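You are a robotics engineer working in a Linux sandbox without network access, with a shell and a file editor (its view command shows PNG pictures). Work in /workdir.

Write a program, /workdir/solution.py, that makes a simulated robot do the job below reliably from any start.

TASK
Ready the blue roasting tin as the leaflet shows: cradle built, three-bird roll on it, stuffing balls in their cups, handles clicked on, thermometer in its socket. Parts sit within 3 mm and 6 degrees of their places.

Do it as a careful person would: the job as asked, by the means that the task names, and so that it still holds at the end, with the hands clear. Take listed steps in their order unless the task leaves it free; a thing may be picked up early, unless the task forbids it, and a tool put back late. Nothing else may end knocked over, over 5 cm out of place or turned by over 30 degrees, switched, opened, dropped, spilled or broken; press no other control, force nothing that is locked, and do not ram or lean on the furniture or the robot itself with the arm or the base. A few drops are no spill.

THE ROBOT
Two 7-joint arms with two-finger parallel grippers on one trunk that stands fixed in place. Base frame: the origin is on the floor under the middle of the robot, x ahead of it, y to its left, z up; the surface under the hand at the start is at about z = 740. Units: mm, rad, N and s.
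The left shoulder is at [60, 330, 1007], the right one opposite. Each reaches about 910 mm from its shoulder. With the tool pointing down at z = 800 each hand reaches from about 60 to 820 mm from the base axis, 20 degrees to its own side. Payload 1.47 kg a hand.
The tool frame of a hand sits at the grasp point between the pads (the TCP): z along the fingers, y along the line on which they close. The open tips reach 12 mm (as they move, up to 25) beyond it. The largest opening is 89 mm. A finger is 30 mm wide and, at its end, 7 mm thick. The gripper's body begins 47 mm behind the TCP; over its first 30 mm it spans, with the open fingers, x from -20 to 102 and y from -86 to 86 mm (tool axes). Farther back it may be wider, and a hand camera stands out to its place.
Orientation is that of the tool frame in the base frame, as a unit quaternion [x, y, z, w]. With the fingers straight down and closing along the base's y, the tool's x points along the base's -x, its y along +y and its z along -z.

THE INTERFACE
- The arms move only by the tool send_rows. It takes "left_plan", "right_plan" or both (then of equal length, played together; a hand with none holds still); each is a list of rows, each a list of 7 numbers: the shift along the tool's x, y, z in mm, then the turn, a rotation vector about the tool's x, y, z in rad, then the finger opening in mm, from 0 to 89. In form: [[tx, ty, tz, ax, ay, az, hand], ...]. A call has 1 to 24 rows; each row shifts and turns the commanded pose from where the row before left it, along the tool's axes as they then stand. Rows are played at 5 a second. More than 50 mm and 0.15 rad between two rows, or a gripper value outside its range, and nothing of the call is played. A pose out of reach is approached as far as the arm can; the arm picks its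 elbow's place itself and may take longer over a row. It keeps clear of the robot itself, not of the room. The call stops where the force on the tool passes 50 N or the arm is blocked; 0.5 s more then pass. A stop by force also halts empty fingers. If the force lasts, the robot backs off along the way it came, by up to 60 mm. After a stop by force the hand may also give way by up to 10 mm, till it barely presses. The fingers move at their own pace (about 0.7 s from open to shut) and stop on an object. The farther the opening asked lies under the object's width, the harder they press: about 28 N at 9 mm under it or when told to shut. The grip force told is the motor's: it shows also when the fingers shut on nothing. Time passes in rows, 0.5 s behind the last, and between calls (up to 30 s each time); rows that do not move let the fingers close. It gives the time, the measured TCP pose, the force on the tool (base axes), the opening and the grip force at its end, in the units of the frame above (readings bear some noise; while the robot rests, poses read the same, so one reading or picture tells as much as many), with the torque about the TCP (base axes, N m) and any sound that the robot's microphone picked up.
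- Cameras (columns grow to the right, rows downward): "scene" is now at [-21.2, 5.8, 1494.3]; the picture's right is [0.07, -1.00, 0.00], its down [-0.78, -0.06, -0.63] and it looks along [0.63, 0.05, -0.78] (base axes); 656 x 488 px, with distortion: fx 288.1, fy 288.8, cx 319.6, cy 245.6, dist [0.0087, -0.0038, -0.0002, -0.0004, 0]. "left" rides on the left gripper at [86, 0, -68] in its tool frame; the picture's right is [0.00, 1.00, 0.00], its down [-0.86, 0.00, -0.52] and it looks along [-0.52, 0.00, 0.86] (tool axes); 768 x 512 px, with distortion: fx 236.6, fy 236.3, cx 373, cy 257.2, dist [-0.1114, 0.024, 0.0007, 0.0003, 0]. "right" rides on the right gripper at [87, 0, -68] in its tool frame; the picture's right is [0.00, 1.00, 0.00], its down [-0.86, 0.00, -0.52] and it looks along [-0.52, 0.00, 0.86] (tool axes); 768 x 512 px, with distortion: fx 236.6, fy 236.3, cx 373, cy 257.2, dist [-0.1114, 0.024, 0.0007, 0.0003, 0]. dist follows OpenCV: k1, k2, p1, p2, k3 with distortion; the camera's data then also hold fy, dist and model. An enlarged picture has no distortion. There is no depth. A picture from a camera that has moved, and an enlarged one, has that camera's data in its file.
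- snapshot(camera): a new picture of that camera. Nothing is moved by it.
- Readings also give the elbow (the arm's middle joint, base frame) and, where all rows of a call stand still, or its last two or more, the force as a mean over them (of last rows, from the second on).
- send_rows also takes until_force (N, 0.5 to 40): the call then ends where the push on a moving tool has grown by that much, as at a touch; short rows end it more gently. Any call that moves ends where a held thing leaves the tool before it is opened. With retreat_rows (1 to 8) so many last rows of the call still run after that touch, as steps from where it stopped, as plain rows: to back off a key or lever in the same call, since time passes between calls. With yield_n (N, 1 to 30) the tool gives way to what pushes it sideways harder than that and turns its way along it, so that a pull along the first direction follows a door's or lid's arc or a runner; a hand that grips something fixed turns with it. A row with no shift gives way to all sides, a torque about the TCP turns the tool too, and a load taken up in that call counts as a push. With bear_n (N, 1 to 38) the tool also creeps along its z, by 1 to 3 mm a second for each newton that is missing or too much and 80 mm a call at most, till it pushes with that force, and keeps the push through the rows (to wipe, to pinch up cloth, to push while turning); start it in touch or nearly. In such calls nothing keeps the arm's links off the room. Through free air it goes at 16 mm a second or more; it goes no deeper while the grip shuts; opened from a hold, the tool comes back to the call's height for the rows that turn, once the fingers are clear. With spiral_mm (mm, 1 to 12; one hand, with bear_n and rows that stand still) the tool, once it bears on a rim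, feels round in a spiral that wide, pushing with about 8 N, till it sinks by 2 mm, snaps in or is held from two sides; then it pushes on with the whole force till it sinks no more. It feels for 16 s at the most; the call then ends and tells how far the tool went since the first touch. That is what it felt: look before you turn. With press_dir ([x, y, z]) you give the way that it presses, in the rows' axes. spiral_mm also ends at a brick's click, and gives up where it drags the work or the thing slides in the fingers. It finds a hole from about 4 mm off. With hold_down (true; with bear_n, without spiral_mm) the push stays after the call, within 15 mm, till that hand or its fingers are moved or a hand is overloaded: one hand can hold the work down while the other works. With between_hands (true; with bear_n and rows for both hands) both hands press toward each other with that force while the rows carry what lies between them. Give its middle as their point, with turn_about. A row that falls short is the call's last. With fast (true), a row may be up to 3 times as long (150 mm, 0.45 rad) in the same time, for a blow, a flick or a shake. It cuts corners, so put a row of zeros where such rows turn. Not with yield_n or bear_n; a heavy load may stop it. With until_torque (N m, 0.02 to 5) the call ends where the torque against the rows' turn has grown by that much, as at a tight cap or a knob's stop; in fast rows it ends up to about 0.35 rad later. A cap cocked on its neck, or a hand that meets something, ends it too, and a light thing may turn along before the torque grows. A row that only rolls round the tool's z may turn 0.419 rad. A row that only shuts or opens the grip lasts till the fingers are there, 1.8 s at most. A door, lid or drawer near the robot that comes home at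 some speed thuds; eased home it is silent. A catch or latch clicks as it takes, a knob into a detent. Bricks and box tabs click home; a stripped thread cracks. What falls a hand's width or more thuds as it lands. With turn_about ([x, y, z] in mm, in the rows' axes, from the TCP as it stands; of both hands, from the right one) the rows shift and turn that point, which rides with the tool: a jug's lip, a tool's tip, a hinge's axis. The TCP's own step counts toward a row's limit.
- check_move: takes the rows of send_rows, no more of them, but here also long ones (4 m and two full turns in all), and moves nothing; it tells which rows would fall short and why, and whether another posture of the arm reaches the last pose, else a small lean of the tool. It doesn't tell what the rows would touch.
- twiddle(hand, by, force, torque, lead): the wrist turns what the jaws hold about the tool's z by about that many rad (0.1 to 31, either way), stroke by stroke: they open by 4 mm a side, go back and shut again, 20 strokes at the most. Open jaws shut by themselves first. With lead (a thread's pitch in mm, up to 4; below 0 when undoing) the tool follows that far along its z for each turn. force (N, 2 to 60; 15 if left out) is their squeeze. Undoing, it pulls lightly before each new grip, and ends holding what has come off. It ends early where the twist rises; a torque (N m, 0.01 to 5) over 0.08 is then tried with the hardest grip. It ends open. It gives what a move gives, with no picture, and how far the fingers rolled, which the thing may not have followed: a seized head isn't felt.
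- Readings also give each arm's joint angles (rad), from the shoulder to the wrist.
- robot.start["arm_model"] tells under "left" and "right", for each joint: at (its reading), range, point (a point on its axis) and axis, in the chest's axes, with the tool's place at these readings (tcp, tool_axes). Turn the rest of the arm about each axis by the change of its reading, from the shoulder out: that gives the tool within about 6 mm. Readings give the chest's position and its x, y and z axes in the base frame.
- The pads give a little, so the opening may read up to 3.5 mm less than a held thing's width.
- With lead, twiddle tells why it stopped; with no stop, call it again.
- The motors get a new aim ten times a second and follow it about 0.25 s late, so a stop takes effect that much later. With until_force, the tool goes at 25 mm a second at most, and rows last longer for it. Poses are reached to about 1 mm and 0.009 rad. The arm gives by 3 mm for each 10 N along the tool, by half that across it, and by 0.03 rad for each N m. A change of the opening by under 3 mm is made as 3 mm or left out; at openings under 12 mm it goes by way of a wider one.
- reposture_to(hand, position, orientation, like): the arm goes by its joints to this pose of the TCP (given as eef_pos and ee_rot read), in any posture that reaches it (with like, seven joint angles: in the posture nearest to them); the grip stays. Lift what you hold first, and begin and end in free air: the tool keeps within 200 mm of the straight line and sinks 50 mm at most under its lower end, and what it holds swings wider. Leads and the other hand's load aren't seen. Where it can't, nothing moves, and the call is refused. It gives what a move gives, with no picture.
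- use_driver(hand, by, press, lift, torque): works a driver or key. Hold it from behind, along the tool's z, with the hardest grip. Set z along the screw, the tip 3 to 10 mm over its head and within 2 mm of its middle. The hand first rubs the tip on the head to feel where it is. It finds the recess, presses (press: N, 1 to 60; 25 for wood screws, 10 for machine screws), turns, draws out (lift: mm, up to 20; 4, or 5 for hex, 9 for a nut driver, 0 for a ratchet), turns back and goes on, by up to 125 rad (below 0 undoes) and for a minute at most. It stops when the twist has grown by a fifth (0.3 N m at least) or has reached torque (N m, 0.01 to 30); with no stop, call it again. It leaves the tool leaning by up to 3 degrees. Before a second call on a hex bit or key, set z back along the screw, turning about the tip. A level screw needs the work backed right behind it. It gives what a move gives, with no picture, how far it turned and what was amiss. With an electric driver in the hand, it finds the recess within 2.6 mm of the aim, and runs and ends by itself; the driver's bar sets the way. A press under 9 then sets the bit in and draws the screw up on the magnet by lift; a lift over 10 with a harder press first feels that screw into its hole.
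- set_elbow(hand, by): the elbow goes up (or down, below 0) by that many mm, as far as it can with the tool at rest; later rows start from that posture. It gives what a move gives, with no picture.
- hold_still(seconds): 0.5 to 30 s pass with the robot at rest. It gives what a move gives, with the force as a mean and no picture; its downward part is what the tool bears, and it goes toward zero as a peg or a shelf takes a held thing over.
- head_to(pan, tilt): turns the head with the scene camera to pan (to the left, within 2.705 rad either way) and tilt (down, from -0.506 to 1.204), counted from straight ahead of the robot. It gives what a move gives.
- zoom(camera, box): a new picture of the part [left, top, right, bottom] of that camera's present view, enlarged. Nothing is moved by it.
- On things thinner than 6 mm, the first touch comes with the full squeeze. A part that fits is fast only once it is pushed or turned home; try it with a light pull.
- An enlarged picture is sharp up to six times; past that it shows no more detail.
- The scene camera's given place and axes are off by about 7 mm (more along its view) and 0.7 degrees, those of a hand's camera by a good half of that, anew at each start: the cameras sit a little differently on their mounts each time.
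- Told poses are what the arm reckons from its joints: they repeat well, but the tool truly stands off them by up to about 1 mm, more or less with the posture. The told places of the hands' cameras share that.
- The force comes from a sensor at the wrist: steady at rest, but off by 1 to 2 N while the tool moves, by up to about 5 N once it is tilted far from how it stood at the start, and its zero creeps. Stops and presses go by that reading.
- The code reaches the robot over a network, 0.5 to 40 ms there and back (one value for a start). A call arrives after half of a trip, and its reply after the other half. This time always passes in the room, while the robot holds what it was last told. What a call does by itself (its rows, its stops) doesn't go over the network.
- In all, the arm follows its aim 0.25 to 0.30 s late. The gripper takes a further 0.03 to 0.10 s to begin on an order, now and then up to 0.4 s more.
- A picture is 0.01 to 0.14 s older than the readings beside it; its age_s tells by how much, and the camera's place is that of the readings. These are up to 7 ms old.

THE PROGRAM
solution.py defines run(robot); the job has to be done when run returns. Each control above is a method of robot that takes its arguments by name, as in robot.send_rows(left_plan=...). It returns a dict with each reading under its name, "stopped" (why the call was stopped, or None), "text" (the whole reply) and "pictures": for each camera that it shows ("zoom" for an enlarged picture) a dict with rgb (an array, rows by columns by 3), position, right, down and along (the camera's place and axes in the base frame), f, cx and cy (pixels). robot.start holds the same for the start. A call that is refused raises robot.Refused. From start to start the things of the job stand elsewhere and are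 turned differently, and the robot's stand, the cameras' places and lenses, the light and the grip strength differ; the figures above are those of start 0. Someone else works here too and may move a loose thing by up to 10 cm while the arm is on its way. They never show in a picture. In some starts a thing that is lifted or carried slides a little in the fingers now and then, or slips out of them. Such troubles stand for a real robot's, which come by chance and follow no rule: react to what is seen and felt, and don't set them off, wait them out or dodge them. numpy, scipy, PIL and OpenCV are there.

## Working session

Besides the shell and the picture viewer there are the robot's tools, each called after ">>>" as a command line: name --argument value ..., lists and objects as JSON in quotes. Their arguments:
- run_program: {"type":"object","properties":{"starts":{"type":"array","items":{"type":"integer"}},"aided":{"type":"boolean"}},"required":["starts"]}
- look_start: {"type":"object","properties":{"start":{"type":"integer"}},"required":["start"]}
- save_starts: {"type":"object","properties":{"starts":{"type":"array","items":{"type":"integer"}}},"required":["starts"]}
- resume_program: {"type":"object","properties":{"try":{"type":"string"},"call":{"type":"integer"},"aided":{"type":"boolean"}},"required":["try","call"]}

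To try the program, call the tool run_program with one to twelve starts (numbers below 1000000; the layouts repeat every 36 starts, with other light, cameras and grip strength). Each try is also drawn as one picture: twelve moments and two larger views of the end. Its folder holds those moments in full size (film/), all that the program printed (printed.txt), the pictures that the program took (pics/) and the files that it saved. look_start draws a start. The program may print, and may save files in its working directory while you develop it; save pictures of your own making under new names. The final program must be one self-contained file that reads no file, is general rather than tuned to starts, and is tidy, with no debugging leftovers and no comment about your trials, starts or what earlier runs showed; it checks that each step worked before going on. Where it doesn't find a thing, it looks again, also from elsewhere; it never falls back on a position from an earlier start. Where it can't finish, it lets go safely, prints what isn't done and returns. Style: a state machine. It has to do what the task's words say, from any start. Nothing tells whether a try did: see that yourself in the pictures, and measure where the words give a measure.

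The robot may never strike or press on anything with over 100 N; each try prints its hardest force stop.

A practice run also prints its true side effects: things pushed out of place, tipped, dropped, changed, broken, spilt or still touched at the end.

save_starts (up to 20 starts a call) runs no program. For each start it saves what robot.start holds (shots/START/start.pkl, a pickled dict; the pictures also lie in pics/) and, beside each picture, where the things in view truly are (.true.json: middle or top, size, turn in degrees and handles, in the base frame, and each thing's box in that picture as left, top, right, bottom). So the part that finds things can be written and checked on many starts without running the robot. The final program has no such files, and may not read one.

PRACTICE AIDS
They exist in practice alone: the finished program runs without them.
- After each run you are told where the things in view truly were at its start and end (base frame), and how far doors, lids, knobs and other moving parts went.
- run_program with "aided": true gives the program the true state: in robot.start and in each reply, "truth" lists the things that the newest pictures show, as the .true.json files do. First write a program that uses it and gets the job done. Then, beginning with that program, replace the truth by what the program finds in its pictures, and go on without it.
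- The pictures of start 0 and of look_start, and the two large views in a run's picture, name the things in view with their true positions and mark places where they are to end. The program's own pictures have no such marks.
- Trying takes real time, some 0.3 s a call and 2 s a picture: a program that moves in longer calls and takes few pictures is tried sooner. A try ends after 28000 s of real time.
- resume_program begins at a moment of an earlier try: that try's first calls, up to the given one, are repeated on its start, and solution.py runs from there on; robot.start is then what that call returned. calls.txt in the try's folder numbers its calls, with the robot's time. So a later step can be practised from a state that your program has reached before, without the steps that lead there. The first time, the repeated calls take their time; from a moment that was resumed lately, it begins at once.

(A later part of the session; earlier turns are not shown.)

```bash
cd /workdir && cat src/80_job.py
```

```text
# ---------------------------------------------------------------- the job

PATIENCE, TOLERANCE = 8, 2.1
PATIENCE = 5  #dev
ROUND_THE_TIN = [(0, 0), (-240, 130), (-240, -130), (0, 280), (0, -280), (170, 130), (170, -130), (-240, 360), (-240, -360)]
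PROBES = [(0.0, 0.0)] + [radius * turn(Z, angle)[:2, 0] for radius, step in ((1.6, 60), (3.1, 36))
                         for angle in range(0, 360, step)]


class State(Enum):
    START = auto()
    CALIBRATE = auto()
    SURVEY = auto()
    SEARCH = auto()
    CONFIRM = auto()
    CHOOSE = auto()
    AIM = auto()
    DRAG = auto()
    GRASP = auto()
    LIFT = auto()
    CARRY = auto()
    SEAT = auto()
    RELEASE = auto()
    CLICK = auto()
    CHECK = auto()
    INSPECT = auto()
    RECOVER = auto()
    FINISH = auto()
    DONE = auto()


def round_about(thing, margin):
    """Points that frame a thing in a picture."""
    skin = thing.kind.shape.skin
    return carry(thing.pose, list(itertools.product(*zip(skin.min(0) - margin, skin.max(0) + margin))))


def squared_up(T):
    """The pose (tool frame) of a part, once the pads have centred it and pressed its sides flat against them."""
    normal = T[:3, np.abs(T[1, :3]).argmax()]
    out = twist([0, 0, 0, *np.degrees(np.cross(normal * np.sign(normal[1]), Y))]) @ T
    out[:3, 3] = T[:3, 3]
    return out


class Job:
    """The state machine. Each state is a method that returns the next state; a Setback leads to RECOVER.

    setbacks, and shifts of parts on the table, are counted since the last part went in. seen is the held part's pose as
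    the hand's camera last had it. leads are spots near which a missing part may be, and suspects may be such parts."""

    def __init__(self, robot):
        self.robot = robot
        self.hands = [Hand(robot, "left"), Hand(robot, "right")]
        self.scene = Camera(robot, "scene")
        self.world = World(tuple(self.hands))
        self.move = self.seen = self.trouble = None
        self.calibrated, self.setbacks, self.shifts = False, 0, 0
        self.inspections, self.leads, self.suspects = [], [], []

    def run(self, state=State.START):
        while state is not State.DONE:
            log("==", state.name); checkpoint(self, state)  #dev
            try:
                state = getattr(self, state.name.lower())()
            except Exception as setback:
                if not isinstance(setback, Setback): import traceback; traceback.print_exc()  #dev
                log("SETBACK", setback); print("setback in", state.name, setback)  #dev
                self.trouble, state = setback, State.FINISH if state is State.RECOVER else State.RECOVER

    # ------------------------------------------------------------ moving and looking

    @property
    def hand(self):
        return self.hands[0]

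    def use(self, hand):
        """Makes this the working hand, with the other one out of the way."""
        if hand is not self.hand:
            self.park()
            self.world.move_tin(self.world.tin.pose @ inverse(self.hand.bias) @ hand.bias)
            self.hands.reverse()

    def swing(self, goal):
        if not self.hand.swing_to(goal):
            raise Setback("the arm was stopped on its way")

    def park(self):
        if not self.hand.parked:
            self.travel(self.hand.gate)
            self.swing(self.hand.rest)
            self.hand.parked = True

    def travel(self, goal):
        """Takes the working hand to goal on a clear path, and brings an elbow that has drifted back up."""
        hand, held, clutter = self.hand, self.world.held, self.world.clutter()
        if hand.parked:
            hand.parked = False
            self.swing(hand.gate)
        if goal is hand.aim:
            return
        legs = plan_path(hand, goal, clutter, carry(held.pose, held.kind.shape.skin[::2]) if held else None)
        if legs is None:
            raise Setback("there is no clear way for the arm")
        for stretch in stretches(legs):
            if not hand.follow(stretch, 160 if held else 220):
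                raise Setback("the arm was stopped on its way")
            drift = np.linalg.norm(hand.elbow - posture(hand.side, hand.aim)[1])
            if drift > np.clip(clutter.round_arm(hand.side, hand.aim) - 20, 25, 70):
                hand.swing_to(hand.aim)

    def overview(self):
        self.park()
        pose, pictures = camera_pose(self.scene.lens), []
        for xs, ys in itertools.product(((150, 530), (530, 930)), ((-520, -140), (-140, 240), (240, 640))):
            pictures.append(self.scene.picture(pose, list(itertools.product(xs, ys, (TABLE, TABLE + 40)))))
        return Overview(from_above(pictures, (120, -560), (1000, 700)))

    def beside(self, hover, step):
        """A free pose about step (tool axes) from hover, on either side; hover itself if there is none."""
        hand, clutter = self.hand, self.world.clutter()
        poses = (raised(hover, up) @ shift(*np.multiply(step, share)) for up in (0, 20) for share in (1, -1, 0.6, -0.6))
        return next((T for T in poses if strain(hand.side, T) < 9 and clutter.round(hand.side, T, hand.opening) > 12),
                    hover)

    def look(self, points, *poses):
        pictures = []
        for T in poses:
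            self.travel(T)
            pictures.append(self.hand.picture(points))
        return pictures

    def find_tin_in(self, picture, span):
        T = self.world.fit([picture], self.world.tin, span)
        if T is None:
            raise Setback("the tin isn't where it was")
        return T

    def sight_tin(self, pictures):
        """Blends these pictures into what is known of the tin's pose (if it has moved, they alone count).

        The cameras' poses are then shifted to match, so that the pictures measure against the tin."""
        world = self.world
        T = world.fit(pictures, world.tin, [6, 6, 1, 0.2, 0.2, 2])
        if T is None or support(pictures, TIN.shape, T) < 0.45:
            raise Setback("the tin isn't where it was")
        change = untwist(inverse(world.tin.pose) @ T)
        world.sightings = 1 if np.linalg.norm(change[:2]) > 4 or abs(change[5]) > 1.2 else world.sightings + 1
        world.move_tin(world.tin.pose @ twist(change * max(1 / world.sightings, 0.4)))
        for picture in pictures:
            picture.pose = world.tin.pose @ inverse(T) @ picture.pose

    # ------------------------------------------------------------ states: getting to know the table

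    def start(self):
        for hand in self.hands:
            hand.parked = hand.parked or (hand.swing_to(hand.gate) and hand.swing_to(hand.rest))
        view = self.overview()
        self.world.room.pose = self.world.find_room(view.picture, 170)
        self.world.find_leaflets(view)
        self.world.find_tin(view)
        return State.CALIBRATE

    def calibrate(self):
        """Corrects the mounts of all cameras by their views of the tin, and measures where the side wall stands."""
        world, tin, reckoned = self.world, self.world.tin, {}
        corner = carry(world.room.pose, [(-40, 40, 0), (-40, -400, 0), (550, 40, 0)])
        for hand in world.hands:
            self.use(hand)
            hand.opening, views = 89.0, []
            for distance, twist_by in ((280, 0), (240, 75), (240, -75)):
                T = viewpoint(hand, world.clutter(), tin.pose[:3, 3], distance, twist_by)
                if T is not None:
                    picture, = self.look(np.r_[round_about(tin, 25), carry(T, FINGERS.points)], T)
                    slide = 18 if views else 48
                    views.append((picture, self.find_tin_in(picture, [slide, slide, 16, 0.7, 0.7, 3])))
                    world.move_tin(views[-1][1])
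            if not views:
                raise Setback("the tin is out of reach")
            fingers = finger_views([picture for picture, _ in views])
            hand.camera.mount, off, tip = calibrate(
                (TIN.shape, [20, 20, 0, 0.2, 0.2, 3], [(picture, tin.pose, T) for picture, T in views]),
                (FINGERS, [0.3, 0.3, 0.3, 0, 0, 0], fingers))
            proofs = [support([picture], TIN.shape, tin.pose @ off) for picture, _ in views]
            proofs.append(np.mean([support([picture], FINGERS, tool @ tip) for picture, tool, _ in fingers]))
            log("mount", hand.name, untwist(hand.camera.mount), pv(tin.pose @ off), "tip", tip[:3, 3], np.round(proofs, 2))  #dev
            if min(proofs) < 0.45 or np.linalg.norm(tip[:3, 3]) > 5:
                raise Setback("the views of the tin and of the fingers don't agree")
            world.move_tin(tin.pose @ off)
            hand.move_tip(tip)
            reckoned[hand] = tin.pose
            if hand.side > 0:
                world.room.pose = world.find_room(*self.look(corner, hand.gate), 45)
        for hand in world.hands:
            hand.bias = inverse(tin.pose) @ reckoned[hand]
        self.park()
        of_tin, of_room = (self.scene.picture(camera_pose(self.scene.lens), points) for points in (round_about(tin, 50), corner))
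        self.scene.mount, *_ = calibrate(
            (TIN.shape, [0.3, 0.3, 0.3, 0.05, 0.05, 0.1], [(of_tin, tin.pose, self.find_tin_in(of_tin, [48, 48, 0, 0, 0, 3]))]),
            (ROOM.shape, [1, 1, 0.3, 0, 0, 0.1], [(of_room, world.room.pose, world.find_room(of_room, 45))]))
        log("mount scene", untwist(self.scene.mount))  #dev
        self.calibrated, world.sightings = True, 1
        return State.SURVEY

    def survey(self):
        world, view = self.world, self.overview()
        world.find_leaflets(view)
        world.find_tin(view)
        world.forget_absent(view)
        self.suspects += world.find_parts(view)
        self.leads += list(world.tin.pose[:2, 3] + ROUND_THE_TIN)
        return State.CARRY if world.held else State.CHOOSE

    def look_round(self, point, distance, frame):
        """Pictures of the points in frame, from several sides of point, with the handiest hand; none if it is out of reach."""
        for hand in sorted(self.hands, key=lambda hand: np.linalg.norm(point - shoulder(hand.side)) - 150 * (hand is self.hand)):
            poses = [viewpoint(hand, self.world.clutter(), point, distance, twist_by) for twist_by in (65, 0, -65)]
            poses = [T for T in poses if T is not None]
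            if len(poses) > 1:
                self.use(hand)
                hand.opening = 89.0
                return self.look(frame, *poses)
        return []

    @property
    def certainty(self):
        """The proof at which a part that was missing counts as found."""
        return 0.52 - 0.02 * self.setbacks

    def search(self):
        """Looks at the table round the next lead, for all that is missing or has shifted."""
        world, point = self.world, np.r_[self.leads.pop(0)[:2], TABLE]
        pictures = self.look_round(point, 290, point + list(itertools.product((-170, 170), (-170, 170), [0])))
        if pictures:
            log("searching", point, [p.number for p in pictures]); _SEARCHES.append((_plain(self, {}, self.robot), point, [(p.number, p.pose, p.tool, p.fingers) for p in pictures])); pickle.dump(_SEARCHES, open("searches.pkl", "wb"))  #dev
            world.take_stock(pictures)
            for kind in PARTS:
                self.suspects += world.find_strays(pictures, kind, point, 190, self.certainty + 0.08)
        return State.CHOOSE

    def confirm(self):
        """Takes a close look at what may be a missing part."""
        thing = self.suspects.pop(0)
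        point = thing.pose[:3, 3]
        pictures = self.look_round(point, 230, round_about(thing, 35)) if self.world.missing(thing.kind) else []
        if pictures:
            log("searching", point, [p.number for p in pictures], "close", thing.kind.name); _SEARCHES.append((_plain(self, {}, self.robot), point, [(p.number, p.pose, p.tool, p.fingers) for p in pictures])); pickle.dump(_SEARCHES, open("searches.pkl", "wb"))  #dev
            self.world.find_strays(pictures, thing.kind, point, 35, self.certainty)
        return State.CHOOSE

    def choose(self):
        world = self.world
        if self.suspects:
            return State.CONFIRM
        if self.leads and any(map(world.missing, PARTS)):
            return State.SEARCH
        world.adopt()
        place, self.leads = world.due(), []
        stage = place and place.kind
        if stage in (ROLL, HANDLE, None) and stage not in self.inspections:
            self.inspections.append(stage)
            return State.INSPECT
        if not place:
            return State.FINISH
        if world.missing(place.kind):
            raise Setback(f"a {place.kind.name} is not in sight")
        if self.shifts > PATIENCE:
            raise Setback(f"shifting the {place.kind.name} doesn't bring it within reach")
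        things = [thing for thing in world.loose if thing.kind is place.kind]
        astray = [thing for thing in things if world.in_tin(thing.pose[:3, 3])]
        self.move = plan_step(world, self.hands, astray or things, place) or plan_step(world, self.hands, things, place)
        if not self.move:
            self.lose_sight_of((astray or things)[0], "can't be brought to its place")
        log("move", self.move.hand.name, place.kind.name, pv(self.move.pick), "->", pv(self.move.put), self.move.place is not None)  #dev
        return State.AIM

    # ------------------------------------------------------------ states: taking a part

    def lose_sight_of(self, thing, why="isn't where it was"):
        self.world.loose.remove(thing)
        self.world.doubts.append(thing)
        self.leads.append(thing.pose[:3, 3])
        raise Setback(f"the {thing.kind.name} {why}")

    def aim(self):
        world, thing, hover = self.world, self.move.thing, backed(self.move.pick)
        self.use(self.move.hand)
        self.hand.opening = self.move.opening
        pictures = self.look(round_about(thing, 22), self.beside(hover, thing.kind.sidestep), hover)
        T = world.fit(pictures, thing, level_span(thing.pose, 10, 6, 3, 1), level_span(thing.pose, 6, 4, 6, 8))
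        if T is None:
            self.lose_sight_of(thing)
        thing.pose = T
        planned, self.move = self.move, plan_step(world, [self.hand], [thing], world.due())
        if not self.move or (planned.grip and not self.move.grip):
            self.shifts += 1
            return State.CHOOSE
        return State.GRASP if self.move.grip else State.DRAG

    def approach(self):
        """Brings the open fingers to the move's pick pose, with a last look at the part on the way."""
        hand, move, thing = self.hand, self.move, self.move.thing
        hand.opening = move.opening
        if max(apart(hand.aim, backed(move.pick))) > 8:
            self.travel(backed(move.pick))
        hand.go(backed(move.pick, 32))
        pictures = [hand.picture(round_about(thing, 15))]
        if self.world.share_shown(pictures, thing) > 0.35:
            T = self.world.fit(pictures, thing, level_span(thing.pose, 8, 5))
            if T is None or apart(T, thing.pose)[0] > 4:
                hand.go(backed(move.pick))
                self.lose_sight_of(thing)
        if hand.feel(move.pick, 15, 4) and hand.pose[2, 3] > move.pick[2, 3] + (1.5 if move.grip else 5.5):
            hand.go(backed(move.pick))
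            raise Setback("the fingers met something on their way down")

    def drag(self):
        hand, move = self.hand, self.move
        self.approach()
        for _ in range(6):
            if not hand.feel(raised(move.put, hand.aim[2, 3] - move.put[2, 3]), 25, 14):
                break
        hand.go(backed(hand.aim))
        self.world.loose.remove(move.thing)
        self.leads.append(move.put[:3, 3])
        self.shifts += 1
        return State.SURVEY

    def grasp(self):
        world, hand, move, kind = self.world, self.hand, self.move, self.move.thing.kind
        self.approach()
        if move.grip.sink and not hand.stopped:
            hand.feel(backed(move.pick, -move.grip.sink), 3, 1.5)
        if kind.squeeze:
            hand.pinch(move.grip.width - kind.bite, kind.squeeze)
        else:
            hand.open_to(move.grip.width - kind.bite)
        if not self.gripping():
            hand.open_to(move.opening)
            hand.go(backed(move.pick))
            raise Setback(f"the fingers missed the {kind.name}")
        world.loose.remove(move.thing)
        world.held = held = Thing(kind, inverse(hand.pose) @ move.pick @ inverse(move.grip.pose))
        log("held", untwist(held.pose @ move.grip.pose))  #dev
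        held.pose[1, 3] = inverse(move.grip.pose)[1, 3]
        if kind in (FRAME, HANDLE):
            held.pose = squared_up(held.pose)
        if kind is not BALL:
            self.seen = self.fit_held(self.picture_held(), held.pose, (2.5, 1.5, 2.5), (0.7, 1.5, 0.7))
        return State.LIFT

    def gripping(self):
        return 2.5 < self.hand.gap < self.move.grip.width + 3 and self.hand.squeeze > 1

    def picture_held(self):
        held = self.world.held
        return self.hand.picture(round_about(Thing(held.kind, self.hand.pose @ held.pose), 10))

    def fit_held(self, picture, pose, slides, turns):
        """The held part's pose in the tool frame as the picture has it, within slides and turns (tool axes) of pose."""
        kind, axes = self.world.held.kind, np.abs(pose[:3, :3].T).round(1)
        T = self.world.fit([picture], Thing(kind.squashed or kind, picture.tool @ pose), np.r_[axes @ slides, axes @ turns])
        if T is not None: log("  in hand", untwist(inverse(picture.tool) @ T @ self.move.grip.pose))  #dev
        return pose if T is None else inverse(picture.tool) @ T

    def has_slid(self):
        """Whether the held part has moved in the fingers since it was last seen; if so, its pose is corrected."""
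        held = self.world.held
        if not self.gripping():
            raise Setback(f"the {held.kind.name} has slipped out of the fingers")
        if held.kind is BALL:
            return False
        picture, shape = self.picture_held(), (held.kind.squashed or held.kind).shape
        poses = [self.seen, self.fit_held(picture, self.seen, (5, 0, 5), (0, 5, 0)),
                 self.fit_held(picture, self.seen, (15, 0, 15), (0, 25, 0))]
        proofs = [support([picture], shape, picture.tool @ pose) for pose in poses]
        log("  slid?", np.round(proofs, 2))  #dev
        now = poses[np.argmax(proofs - np.array([0, 0.08, 0.13]))]
        if now is self.seen:
            return False
        log("SLID", untwist(now @ inverse(self.seen))); print("slid", held.kind.name, untwist(now @ inverse(self.seen)).round(1))  #dev
        held.pose, self.seen = now @ inverse(self.seen) @ held.pose, now
        return True

    def lift(self):
        hand = self.hand
        if not hand.go(raised(hand.aim, 50), 60):
            raise Setback(f"the {self.world.held.kind.name} didn't come up")
        self.has_slid()
        return State.CARRY

    # ------------------------------------------------------------ states: putting it in its place

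    def goal_aside(self):
        """Where to lay the held part down on the table, or None."""
        world, move, held = self.world, self.move, self.world.held
        planned = move.put @ inverse(move.grip.pose)
        for spots in ([planned] * move.shifts, rest_spots(world, Thing(held.kind, planned))):
            goals = [T @ twin for T in spots for twin in held.kind.twins]
            goal = plan_put(world, self.hand, move.grip.width, goals) if goals else None
            if goal is not None:
                return goal
        return None

    def carry(self):
        world, hand, move, held = self.world, self.hand, self.move, self.world.held
        seat = None if move.grip.rough else plan_put(world, hand, move.grip.width, seats(world, world.due()))
        afresh = held.kind is not FRAME and self.setbacks % 3 == 2
        aside = self.goal_aside() if seat is None or afresh else None
        goal, move.place = (seat, world.due()) if aside is None else (aside, None)
        if goal is None:
            raise Setback(f"there is nowhere to put the {held.kind.name}")
        move.put = goal @ inverse(held.pose)
        self.travel(raised(move.put, 50))
        if move.place:
            on_tin = inverse(world.tin.pose) @ goal
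            self.sight_tin([hand.picture(round_about(world.tin, 10))])
            goal = world.tin.pose @ on_tin
            if held.kind is HANDLE:
                goal = self.over_pegs(goal)
        if self.has_slid():
            return State.CARRY
        move.put = goal @ inverse(held.pose)
        return State.SEAT

    def over_pegs(self, goal):
        """A handle's goal, set over the pegs of its frame as they stand: a frame can lean in its slot."""
        world, hover = self.world, self.hand.aim
        frame = min((part for part in world.placed if part.kind is FRAME), key=lambda part: apart(part.pose, goal)[0])
        pictures = self.look(round_about(frame, 8), self.beside(hover, (0, 45, 0)), self.beside(hover, (0, -45, 0)))
        self.travel(hover)
        T = world.fit(pictures, frame, [2, 2, 2, 0.3, 3, 0.6])
        if T is None:
            raise Setback("a frame isn't in its slot")
        return flat(*carry(T, (0, 0, 87))[:2], goal[2, 3], yaw_of(goal) + wrap(yaw_of(T) - yaw_of(frame.pose)))

    def seat(self):
        hand, move, kind = self.hand, self.move, self.world.held.kind
        entry = move.place.entry if move.place else 3
        if move.place and kind is FRAME:
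            self.tip_in()
        elif move.place and kind in (HANDLE, THERMOMETER):
            self.enter(raised(move.put, entry + 3), 9)
        elif move.place and kind is BALL:
            if self.enter(raised(move.put, 24), 19):
                hand.feel(raised(move.put, 5), 3, 2)
        else:
            hand.settle(raised(move.put, entry + 4))
        if not (move.place and kind is HANDLE):
            hand.feel(raised(hand.aim, move.put[2, 3] - hand.aim[2, 3] - 2.5), *{BALL: (3, 2), ROLL: (3, 3)}.get(kind, (5, 5)))
        height = hand.pose[2, 3] - move.put[2, 3]
        log("seat height", height, "error", hand.pose[:2, 3] - move.put[:2, 3])  #dev
        if not self.gripping():
            raise Setback(f"the {kind.name} has slipped out of the fingers")
        if move.place and height > (4 if kind is FRAME else 7):
            raise Setback(f"the {kind.name} doesn't go down into its place")
        if move.place and kind is THERMOMETER:
            deeper = (raised(move.put, -depth) for depth in (18, 12, 6))
            hand.feel(next((T for T in deeper if self.world.clutter().round_hand(T, hand.gap + 6) > 1.5), hand.aim), 8, 4)
        return State.RELEASE

    def enter(self, above, depth):
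        """Lowers the held part from above by depth; where it is stopped, tries again to the side. True if it had to."""
        hand = self.hand
        for probe in PROBES:
            hand.settle(shift(*probe) @ above)
            if not hand.feel(raised(hand.aim, -depth), 3, 5):
                log("entered at", probe)  #dev
                return any(probe)
            hand.go(raised(hand.aim, above[2, 3] - hand.aim[2, 3]), 30)
            if not self.gripping():
                break
        raise Setback(f"the {self.world.held.kind.name} doesn't find its way in")

    def tip_in(self):
        """Enters a frame in its slot: one corner first, along to the slot's end, and then the other corner."""
        hand, held = self.hand, self.world.held
        frame = self.move.put @ held.pose
        end = -np.sign(frame[:3, 1] @ (frame[:3, 3] - shoulder(hand.side)))

        def tool(inset, height, tilt):
            corner = shift(0, end * 57.8)
            return frame @ corner @ shift(0, -end * inset, height) @ turn(X, -end * tilt) @ inverse(held.pose @ corner)

        self.enter(tool(2.5, 23, 3.5), 8.5)
        correction = shift(*(hand.aim[:3, 3] - tool(2.5, 14.5, 3.5)[:3, 3]))
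        hand.feel(correction @ tool(-1.5, 14.5, 3.5), 3, 2.5)
        correction = shift(*(hand.aim[:3, 3] - tool(0, 14.5, 3.5)[:3, 3]))
        hand.feel(correction @ tool(0, 14.5, 0), 6, 6)
        log("tipped in", correction[:3, 3], hand.pose[2, 3] - self.move.put[2, 3])  #dev

    def release(self):
        world, hand, move = self.world, self.hand, self.move
        move.thing.pose, world.held = hand.pose @ world.held.pose, None
        world.loose.append(move.thing)
        hand.open_to(move.grip.width + move.thing.kind.slack)
        hand.go(backed(hand.aim, 25), 40)
        hand.go(backed(hand.aim, 45))
        if move.place:
            return State.CLICK if move.thing.kind is HANDLE else State.CHECK
        self.shifts += 1
        self.setbacks += self.setbacks % 3 == 2
        return State.CHOOSE

    def click(self):
        """Presses a handle home with the shut fingers: at its middle, and if need be toward each end."""
        hand, hover, handle = self.hand, self.hand.aim, self.move.thing
        lowest = carry(hover, (-13 * np.clip(10 * hover[2, 0], -1, 1), 0, fingertips(0)))
        hand.open_to(0)
        for along in (0, 35, -35):
            above = shift(*(carry(handle.pose, (along, 0, 12)) - lowest)) @ hover
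            hand.go(above)
            clicked = hand.feel(raised(above, -14), 5, 4) and (hand.snapped or hand.press(32))
            log("click", clicked, hand.pose[2, 3] - above[2, 3])  #dev
            hand.go(above, 40)
            if clicked:
                break
        hand.opening = self.move.opening
        hand.go(hover)
        handle.pose = raised(handle.pose, -self.move.place.drop)
        if not clicked:
            raise Setback("the handle doesn't click on")
        return State.CHECK

    def check(self):
        hover, place = self.hand.aim, self.move.place
        self.world.install(self.move.thing, place)
        pictures = self.look(round_about(self.world.tin, 10), hover, self.beside(hover, place.kind.sidestep))
        self.sight_tin(pictures)
        if not self.world.verify(pictures, place, TOLERANCE + 0.2 * self.setbacks):
            self.leads.append(self.world.tin.pose[:3, 3])
            raise Setback(f"the {place.kind.name} doesn't sit right")
        self.setbacks = self.shifts = 0
        return State.CHOOSE

    def inspect(self):
        """Another look at the uppermost parts, which only lie in their places and could have been shifted since."""
        world, hand = self.world, self.hand
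        poses = (viewpoint(hand, world.clutter(), carry(world.tin.pose, (x, 0, 20)), 250) for x in (-50, 50))
        pictures = self.look(round_about(world.tin, 10), *(T for T in poses if T is not None))
        if pictures:
            self.sight_tin(pictures)
            bare = any(thing.kind is ROLL and not world.in_tin(thing.pose[:3, 3]) for thing in world.loose)
            topped = any(part.kind is HANDLE for part in world.placed)
            world.verify_shown(pictures, (FRAME, ROD) if bare else (ROLL, BALL), 4.2 if topped else 3.0)
            self.leads.append(world.tin.pose[:3, 3])
        return State.CHOOSE

    # ------------------------------------------------------------ states: trouble, and the end

    def recover(self):
        world, hand = self.world, self.hand
        self.setbacks += 1
        if self.move:
            self.move.hand.failures += [self.move.put] if world.held else [self.move.pick]
        dropped = world.held and not self.gripping()
        if dropped:
            print("LOST", world.held.kind.name, hand.pose[:3, 3].round(), _CALLS[0]); log("LOST", world.held.kind.name)  #dev
            world.held, self.leads = None, [hand.pose[:3, 3]]
        if not hand.parked and hand.aim[2, 3] < TABLE + 150:
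            hand.feel(within_reach(hand.side, raised(hand.aim, 40)), 25, 15)
        if self.setbacks > PATIENCE:
            return State.FINISH
        if not self.calibrated:
            return State.START
        if dropped:
            return State.INSPECT
        return State.CHOOSE if self.leads and not world.held else State.SURVEY

    def finish(self):
        world, hand = self.world, self.hand
        if world.held:
            with suppress(Exception):
                goal = self.goal_aside()
                self.travel(tool_pose((*free_spots(world)[0], 900), 0) if goal is None
                            else raised(goal @ inverse(world.held.pose), 30))
            with suppress(Exception):
                if not hand.parked:
                    hand.feel(raised(hand.aim, TABLE - carry(hand.aim, world.held.skin)[:, 2].min()), 15, 4)
                    hand.open_to(self.move.opening)
                    hand.go(backed(hand.aim))
                    world.held = None
        with suppress(Exception):
            self.park()
        undone = Counter(place.kind.name for place in world.places if not place.part)
        if undone:
            print(f"Stopped because {self.trouble}. Not in place:", ", ".join(f"{n} x {name}" for name, n in undone.items()))
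        return State.DONE


def run(robot):
    Job(robot).run()
```

```bash
cd /workdir && cat src/50_hand.py src/27_kinds.py
```

```text
# ---------------------------------------------------------------- cameras and hands

class Camera:
    """Takes enlarged pictures; mount corrects the camera's told pose."""

    def __init__(self, robot, name):
        self.robot, self.name = robot, name
        self.lens = robot.start["pictures"][name]
        self.mount = np.eye(4)

    def picture(self, pose, points):
        """A picture that holds the points, with the camera at pose.

        The place told with a picture stands a little off the arm's readings, so the one derived from these is kept."""
        size = np.array(self.lens["rgb"].shape[1::-1])
        local = carry(inverse(pose @ self.mount), points)
        plane = (local[:, :2] / np.maximum(local[:, 2:], 10)).clip(-1.6, 1.6)
        square = (plane ** 2).sum(1, keepdims=True).clip(0, 2.5)
        k1, k2 = self.lens.get("dist", (0, 0))[:2]
        pixels = self.lens["f"] * plane * (1 + k1 * square + k2 * square ** 2) + [self.lens["cx"], self.lens["cy"]]
        low, high = pixels.min(0).clip(0, size), pixels.max(0).clip(0, size)
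        half = size * np.clip(((high - low) / size).max(), 1 / 6, 0.98) / 2
        middle = ((low + high) / 2).clip(half, size - half)
        box = [int(v) for v in np.r_[middle - half, middle + half]]
        data = self.robot.zoom(camera=self.name, box=box)["pictures"]["zoom"]
        picture = Picture(dict(data, position=pose[:3, 3]), self.mount)
        _CALLS[1] += 1; picture.number = _CALLS[1] - 1; _CALLS[0] += 1; log("    zoom", picture.number, box)  #dev
        return picture


def paced(path, speed):
    """One pose a row along the path; fast moves ease in and out."""
    steps = np.array([untwist(inverse(A) @ B) for A, B in zip(path, path[1:])])
    lengths = np.maximum(np.linalg.norm(steps[:, :3], axis=1), 5.5 * np.linalg.norm(steps[:, 3:], axis=1)) + 1e-6
    marks = np.r_[0, np.cumsum(lengths)]
    pace = np.ones(int(np.ceil(marks[-1] * 5 / speed)))
    if speed > 60 and marks[-1] > 8:
        pace = np.r_[0.25, 0.6, pace[1:], 0.6, 0.25]
    poses = []
    for mark in np.cumsum(pace) / pace.sum() * marks[-1]:
        k = min(np.searchsorted(marks, mark), len(steps)) - 1
        poses.append(path[k] @ twist(steps[k] * (mark - marks[k]) / lengths[k]))
    return poses


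class Hand:
    """One arm with its gripper and camera. aim is the commanded pose, pose the measured one.

    rest is out of the head's view of the table. The arm gets there by its joints from gate, where the upper arm stands
    upright, which keeps the elbow off the wall. failures are poses at which something went wrong. tip is where the fingers truly stand in the
    told tool frame, and bias is how far off this arm reckons the tin."""

    def __init__(self, robot, name):
        self.robot, self.name = robot, name
        self.side = 1 if name == "left" else -1
        self.camera, self.tip = Camera(robot, name), np.eye(4)
        self.note(robot.start)
        self.aim, self.opening = self.pose, min(self.gap, 89.0)
        self.parked, self.failures, self.bias = False, [], np.eye(4)
        self.camera_on_tool = inverse(self.pose) @ camera_pose(self.camera.lens)
        self.rest = tool_pose(parking_place(self.side), 0)
        self.gate = tool_pose((520, 200 * self.side, 1100), 0)

    def note(self, reply):
        def read(key):
            return np.array(reply[f"{self.name}_{key}"], float)

        told = shift(*read("eef_pos"))
        told[:3, :3] = Rotation.from_quat(read("ee_rot")).as_matrix()
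        self.pose = told @ self.tip
        self.force, self.torque, self.joints = read("ft_force"), read("wrist_torque"), read("joint angles")
        self.gap, self.squeeze, self.elbow = float(read("finger_gap")), float(read("gripper_force")), read("elbow")
        self.stopped = reply["stopped"]
        self.snapped = any(line.startswith("heard") and "snap" in line for line in reply["text"].splitlines())
        log_reply(self, reply)  #dev

    def move_tip(self, by):
        self.tip, self.pose, self.aim = self.tip @ by, self.pose @ by, self.aim @ by
        self.camera_on_tool = inverse(by) @ self.camera_on_tool

    def play(self, poses, **options):
        """Passes through the poses, one a row. False if the move was cut short."""
        for first in range(0, len(poses), 24):
            path = [self.aim, *poses[first:first + 24]]
            steps = [untwist(inverse(A) @ B) for A, B in zip(path, path[1:])]
            told = (untwist(self.tip @ twist(step) @ inverse(self.tip)) for step in steps)
            rows = [[*step[:3].tolist(), *np.radians(step[3:]).tolist(), float(self.opening)] for step in told]
            log("play", len(rows), options)  #dev
            self.aim = path[-1]  #dev
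            self.note(self.robot.send_rows(**{self.name + "_plan": rows}, **options))
            self.aim = path[-1]
            if self.stopped:
                passed = (A @ twist(step * share) for A, step in zip(path, steps) for share in np.linspace(0, 1, 21))
                self.aim = min(passed, key=lambda T: sum(apart(T, self.pose)))
            if self.stopped or "until_force" not in options:
                self.track()
            if self.stopped:
                return False
        return True

    def track(self):
        """Rows are relative, so aim can drift from what the arm is really told: this keeps it near the measured pose."""
        error = untwist(inverse(self.aim) @ self.pose).reshape(2, 3)
        excess = (np.linalg.norm(error, axis=1, keepdims=True) - [[1.0], [0.55]]).clip(0)
        self.aim = self.aim @ twist((unit(error) * excess).ravel())

    def follow(self, legs, speed=200.0, **options):
        """Moves along the legs (lists of poses) at up to speed, in mm/s."""
        poses = [self.aim]
        for leg in legs:
            poses += paced([poses[-1], *leg], speed)
        return self.play(poses[1:] + poses[-1:] * (not options), **options)

    def go(self, T, speed=120.0, **options):
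        return self.follow([[T]], speed, **options)

    def feel(self, T, speed, force):
        """Moves to T, unless it meets something first. True if it did."""
        speed = max(speed, apart(self.aim, T)[0] / 4.6)
        return not self.go(T, speed, until_force=force)

    def press(self, force):
        """Pushes straight down in short steps till something snaps or the force is reached, and eases off again.

        The arm gives outward as it pushes, so the aim is drawn in to match. True if something snapped."""
        aim, start, free, snapped = self.aim, self.pose[:3, 3], self.force, False
        outward = unit((start - shoulder(self.side))[:2])
        for _ in range(16):
            if snapped or self.force[2] - free[2] > force:
                break
            aside = 0.3 * (self.force - free)[:2] - 0.5 * (self.pose[:3, 3] - start)[:2] - 0.75 * outward
            self.play([shift(*aside, -2.5) @ self.aim], until_force=40)
            snapped = self.snapped
        self.follow([[raised(aim, self.pose[2, 3] - start[2])]], 30, until_force=40)
        return snapped

    def settle(self, T, within=0.25):
        """Goes to T and corrects what the arm falls short by sideways."""
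        self.go(T, 60)
        for _ in range(4):
            error = T[:2, 3] - self.pose[:2, 3]
            if np.linalg.norm(error) > within:
                self.go(shift(*0.8 * error) @ self.aim)

    def open_to(self, opening):
        self.opening = float(np.clip(opening, 0, 89))
        self.play([self.aim])

    def pinch(self, opening, squeeze):
        """Shuts the fingers on something soft, a little farther each time, till they hold it with that squeeze."""
        for _ in range(5):
            self.open_to(opening)
            for _ in range(4):
                gap = self.gap
                self.play([self.aim])
                if abs(self.gap - gap) < 0.6:
                    break
            if self.squeeze > squeeze:
                break
            self.open_to(opening + 3.5)
            opening -= 1.1

    def swing_to(self, T):
        """Goes to T by the joints, into the elbow-up posture."""
        try:
            self.note(self.robot.reposture_to(hand=self.name, position=(T @ inverse(self.tip))[:3, 3].tolist(),
                                              orientation=Rotation.from_matrix(T[:3, :3]).as_quat().tolist(),
                                              like=posture(self.side, T)[0].tolist()))
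        except self.robot.Refused as refusal:
            log("REFUSED", refusal)  #dev
            return False
        self.aim = self.pose if self.stopped else T
        return not self.stopped

    def picture(self, points):
        """A picture of the points. It also tells where the tool stood, and the fingers as solids."""
        picture = self.camera.picture(self.pose @ self.camera_on_tool, points)
        picture.tool = picture.told @ inverse(self.camera_on_tool)
        fingers = Shape(mesh=100.0)
        for (low, high), k in itertools.product(finger_boxes(self.gap), (1, -1)):
            fingers.box(low * [1, k, 1], high * [1, k, 1])
        picture.screens = picture.fingers = list(fingers.solids_at(picture.tool))
        return picture


def fingertips(gap):
    """How far the fingertips reach beyond the tool's origin at an opening."""
    return np.sqrt(55 ** 2 - (gap / 2 - 9) ** 2) - 30


@dataclass(eq=False)
class Grip:
    """A pose of the tool in a thing's frame, and how wide the thing is there. A rough grip only serves to shift it.

    The fingers go deeper by sink unless they touch the floor first, as their rounded ends would squeeze a thin thing out."""

    pose: np.ndarray
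    width: float
    cost: float = 0.0
    rough: bool = False
    sink: float = 0.0


@dataclass(eq=False)
class Kind:
    """A sort of thing.

    rests: the ways it lies on a floor at z = 0, under the sign by which it is then first noticed.
    period: the turn on the floor after which it looks the same. proof: the least support that counts as seen.
    twins: moves that leave it the same. The fingers come wider than a grip's width by margin, shut under it by bite and let
    go by slack. squeeze: the light grip force that food is held with. squashed: how it looks in the fingers, if they change it.
    sidestep leads from one close look at it to the next (tool axes). tumbles: more ways it may lie after a fall."""

    name: str
    shape: Shape
    rests: dict
    period: float
    colour: str = ""
    proof: float = 0.4
    count: int = 1
    twins: list = ()
    grips: list = ()
    margin: float = 10.0
    bite: float = 10.0
    slack: float = 10.0
    squeeze: float = None
    squashed: "Kind" = None
    spin_axis: int = None
    sidestep: tuple = (0, 45, 0)
    tumbles: list = ()

    def locate(self, pictures, T, span, grain=0.7):
        span = np.array(span, float)
        if self is BALL:
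            return locate_ball(pictures, T, span)
        if self.spin_axis is not None:
            span[3 + self.spin_axis] = 0
        return locate(pictures, self.shape, T, span, grain)


@dataclass(eq=False)
class Thing:
    kind: Kind
    pose: np.ndarray

    @property
    def skin(self):
        return carry(self.pose, self.kind.shape.skin)

    @property
    def solids(self):
        return self.kind.shape.solids_at(self.pose)


def grips(width, depth, pitches=(0,), rolls=(0,), offsets=(0,), at=np.eye(4), cost=0.0, rough=False, sink=0.0):
    """Grips from above that close along y, the fingertips depth beyond the point at."""
    return [Grip(at @ turn(X, 180) @ turn(Y, pitch) @ turn(X, roll) @ shift(offset, 0, depth - fingertips(width)),
                 width, cost + 0.03 * abs(offset) + 0.01 * abs(roll), rough, sink)
            for pitch, roll, offset in itertools.product(pitches, rolls, offsets)]


def spins(axis, angles, flips=(np.eye(4),)):
    return [turn(axis, angle) @ flip for angle in angles for flip in flips]


FINGERS, IN_STAND = fingers_shape(), shift(0, 0, 68)
POST_GRIPS = [grip for y, (pitch, offset, depth) in itertools.product((52.3, -52.3), (
    (0, 0, 4), (25, 0, 8), (-25, 0, 8), (45, 15, 3), (-45, -15, 3), (55, 15, 2.6), (-55, -15, 2.6), (80, 8, 1.5), (-80, -8, 1.5)))
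              for grip in grips(11, depth, (pitch,), offsets=(offset,), at=shift(0, y, 58), rough=True)]
ROOM = Kind("table", room_shape(), {}, 360)
LEAFLET = Kind("leaflet", leaflet_shape(), {}, 360)
TIN = Kind("tin", tin_shape(), {"blue": [np.eye(4)]}, 180, "blue", 0.3)
TRAY = Kind("tray", tray_shape(), {"white": [np.eye(4)]}, 90, "white")
STAND = Kind("stand", stand_shape(), {"brown": [np.eye(4)]}, 0, "brown", 0.5)
FRAME = Kind("frame", frame_shape(), {"rack": [shift(0, 0, 8)]}, 180, proof=0.36, count=2, twins=HALF_TURNS,
             grips=grips(6, 0, (0, 8, 16, -8, -16), at=flat(0, 0, 19, 90)) + POST_GRIPS, margin=14, slack=14,
             tumbles=[shift(0, 0, z) @ turn(Y, tilt) for z, tilt in ((1, 0), (3, 25), (3, 50), (3, 70), (3.5, 90), (22, 104))])
ROD = Kind("rod", rod_shape(), {"rack": [shift(0, 0, 19.5)], "lines": [shift(0, 0, 6)]}, 180, proof=0.28, count=5,
           twins=spins(X, range(-30, 31, 5), HALF_TURNS),
           grips=grips(6.5, 7, (0, 10, -10), sink=1.5) + grips(6.5, 4.5, (0, 10, -10, 20, -20), cost=2.0, sink=3)
           + grips(6.5, 4.5, (0, 15, -15), offsets=(20, -20, 40, -40, 60, -60), rough=True, sink=3)
           + grips(6.5, 2, (10, -10), offsets=(0, 40, -40), cost=3.0, rough=True, sink=3),
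           margin=9, slack=9, spin_axis=0, tumbles=[shift(0, 0, z) @ turn(Y, tilt) for z, tilt in ((40, 0), (28, 12), (28, -12))])
ROLL = Kind("roll", roll_shape(), {"meat": [shift(0, 0, 28.3)]}, 180, "meat", 0.3,
            twins=spins(X, range(-20, 21, 5), HALF_TURNS), grips=grips(55.5, 8, (0, 10, -10, 20, -20)),
            margin=15, bite=10.5, slack=8, squeeze=4.3, spin_axis=0, tumbles=[shift(0, 0, 60)],
            squashed=Kind("squashed roll", squashed_roll_shape(), {}, 180, proof=0.3, spin_axis=0))
BALL = Kind("ball", Sphere(15.5), {"crust": [shift(0, 0, 15.3)]}, 0, "crust", 0.45, count=8,
            twins=spins(Z, range(0, 360, 15)),
            grips=grips(31, 5, (0, 4, 7, 10, 16, 23, 30, -10), (0, 8, -8), (0, 4, -4))
            + grips(31, 3.5, (0, 4, 7, 10, 20), (15, -15, 21, -21), (0, 4), cost=0.5) + grips(31, 5, (38, 45), rough=True),
            margin=11, bite=2.6, slack=6, squeeze=2.3, sidestep=(-70, 0, 0), tumbles=[shift(0, 0, 50)])
HANDLE = Kind("handle", handle_shape(), {"red": [shift(0, 0, 7.5)]}, 180, "red", count=2, twins=HALF_TURNS,
              grips=grips(18, 0, (0, 10, -10, 20, -20))
              + grips(18, 0, (0, 20, -20), (10, -10), rough=True, sink=3)
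              + grips(18, 0, (0, 20, -20, 35, -35), offsets=(40, -40), cost=1.0, rough=True), slack=5,
              tumbles=[shift(0, 0, 9) @ turn(X, 90), shift(0, 0, 45), shift(0, 0, 25) @ turn(Y, 15), shift(0, 0, 25) @ turn(Y, -15)])
THERMOMETER = Kind("thermometer", thermometer_shape(),
                   {"corners": [shift(0, 0, 19.4) @ turn(Y, 90), shift(0, 0, 20.5) @ turn(Y, 74.7)]}, 360, proof=0.28,
                   twins=spins(Z, range(0, 360, 10)),
                   grips=grips(39, 6, (0, 10, 20, 30))
                   + grips(39, 7, (-22, -30, -38, -45, -52), offsets=(0, 6), cost=0.5)
                   + grips(39, 7, (36, 42, 48), offsets=(0, -6, 6), cost=0.5)
                   + grips(39, 5, (60, -60, 75, -75, 90, -90, 105, -105, 120, -120), rough=True)
                   + grips(13, -7, (0, 20, -20), at=turn(X, 90), rough=True)
                   + [grip for z in (-24, -36) for grip in grips(8, 5, (0, 15, -15, 30, -30, 45, -45), (0, 12, -12),
                                                                 at=shift(0, 0, z) @ turn(Y, 90), cost=1.0, rough=True)],
                   margin=11, slack=5, spin_axis=2,
                   tumbles=[IN_STAND, shift(0, 0, 6.7) @ turn(Y, 180), shift(0, 0, 25) @ turn(Y, 125)])
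PARTS = FRAME, ROD, ROLL, BALL, HANDLE, THERMOMETER


class Rack:
    """The rack in which all the parts of a kind lie side by side: its own kind, their kind as one row, their slots."""

    def __init__(self, kind, shape, slots):
        self.kind, row = Kind("rack", shape, {}, 180), Shape()
        self.slots = [slot @ kind.rests["rack"][0] for slot in slots]
        for slot in self.slots:
            row.add(kind.shape, slot)
        self.row = Kind(kind.name + "s", row, {"rack": [np.eye(4)]}, 180, proof=kind.proof)


RACKS = {FRAME: Rack(FRAME, rack_shape((45, 50), (17, 31), 21), [shift(x) for x in (-24, 24)]),
         ROD: Rack(ROD, rack_shape((70, 77), (55, 65), 24), [shift(0, y) for y in range(-64, 65, 32)])}


@dataclass(eq=False)
class Place:
    """Where a part belongs in the tin's frame; part is what sits there.

    Where the fingers have no room farther down, the part is let go of drop mm higher. It goes in from entry mm above that."""

    kind: Kind
    pose: np.ndarray
    entry: float
    drop: float = 0.0
    part: Thing = None


def leaflet_steps():
    """The places of all parts, in the leaflet's order. Places in one list may be filled in any order."""
    rods = [Place(ROD, shift(0, y, TIN_FLOOR + z), 14) for y, z in NOTCHES]
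    return [[Place(FRAME, shift(x, 0, TIN_FLOOR), 20) for x in (SLOT_X, -SLOT_X)],
            rods[:1], rods[1:3], rods[3:],
            [Place(ROLL, shift(0, 0, TIN_FLOOR + 59.4), 3)],
            [Place(BALL, shift(x, y, TIN_FLOOR + 15.3), 3) for x, y in CUPS],
            [Place(HANDLE, flat(x, 0, TIN_FLOOR + 75.2 + 7.5, 90), 6, 6) for x in (SLOT_X, -SLOT_X)],
            [Place(THERMOMETER, shift(SOCKET_X, 0, TIN_FLOOR + 63), 14, 18)]]
```

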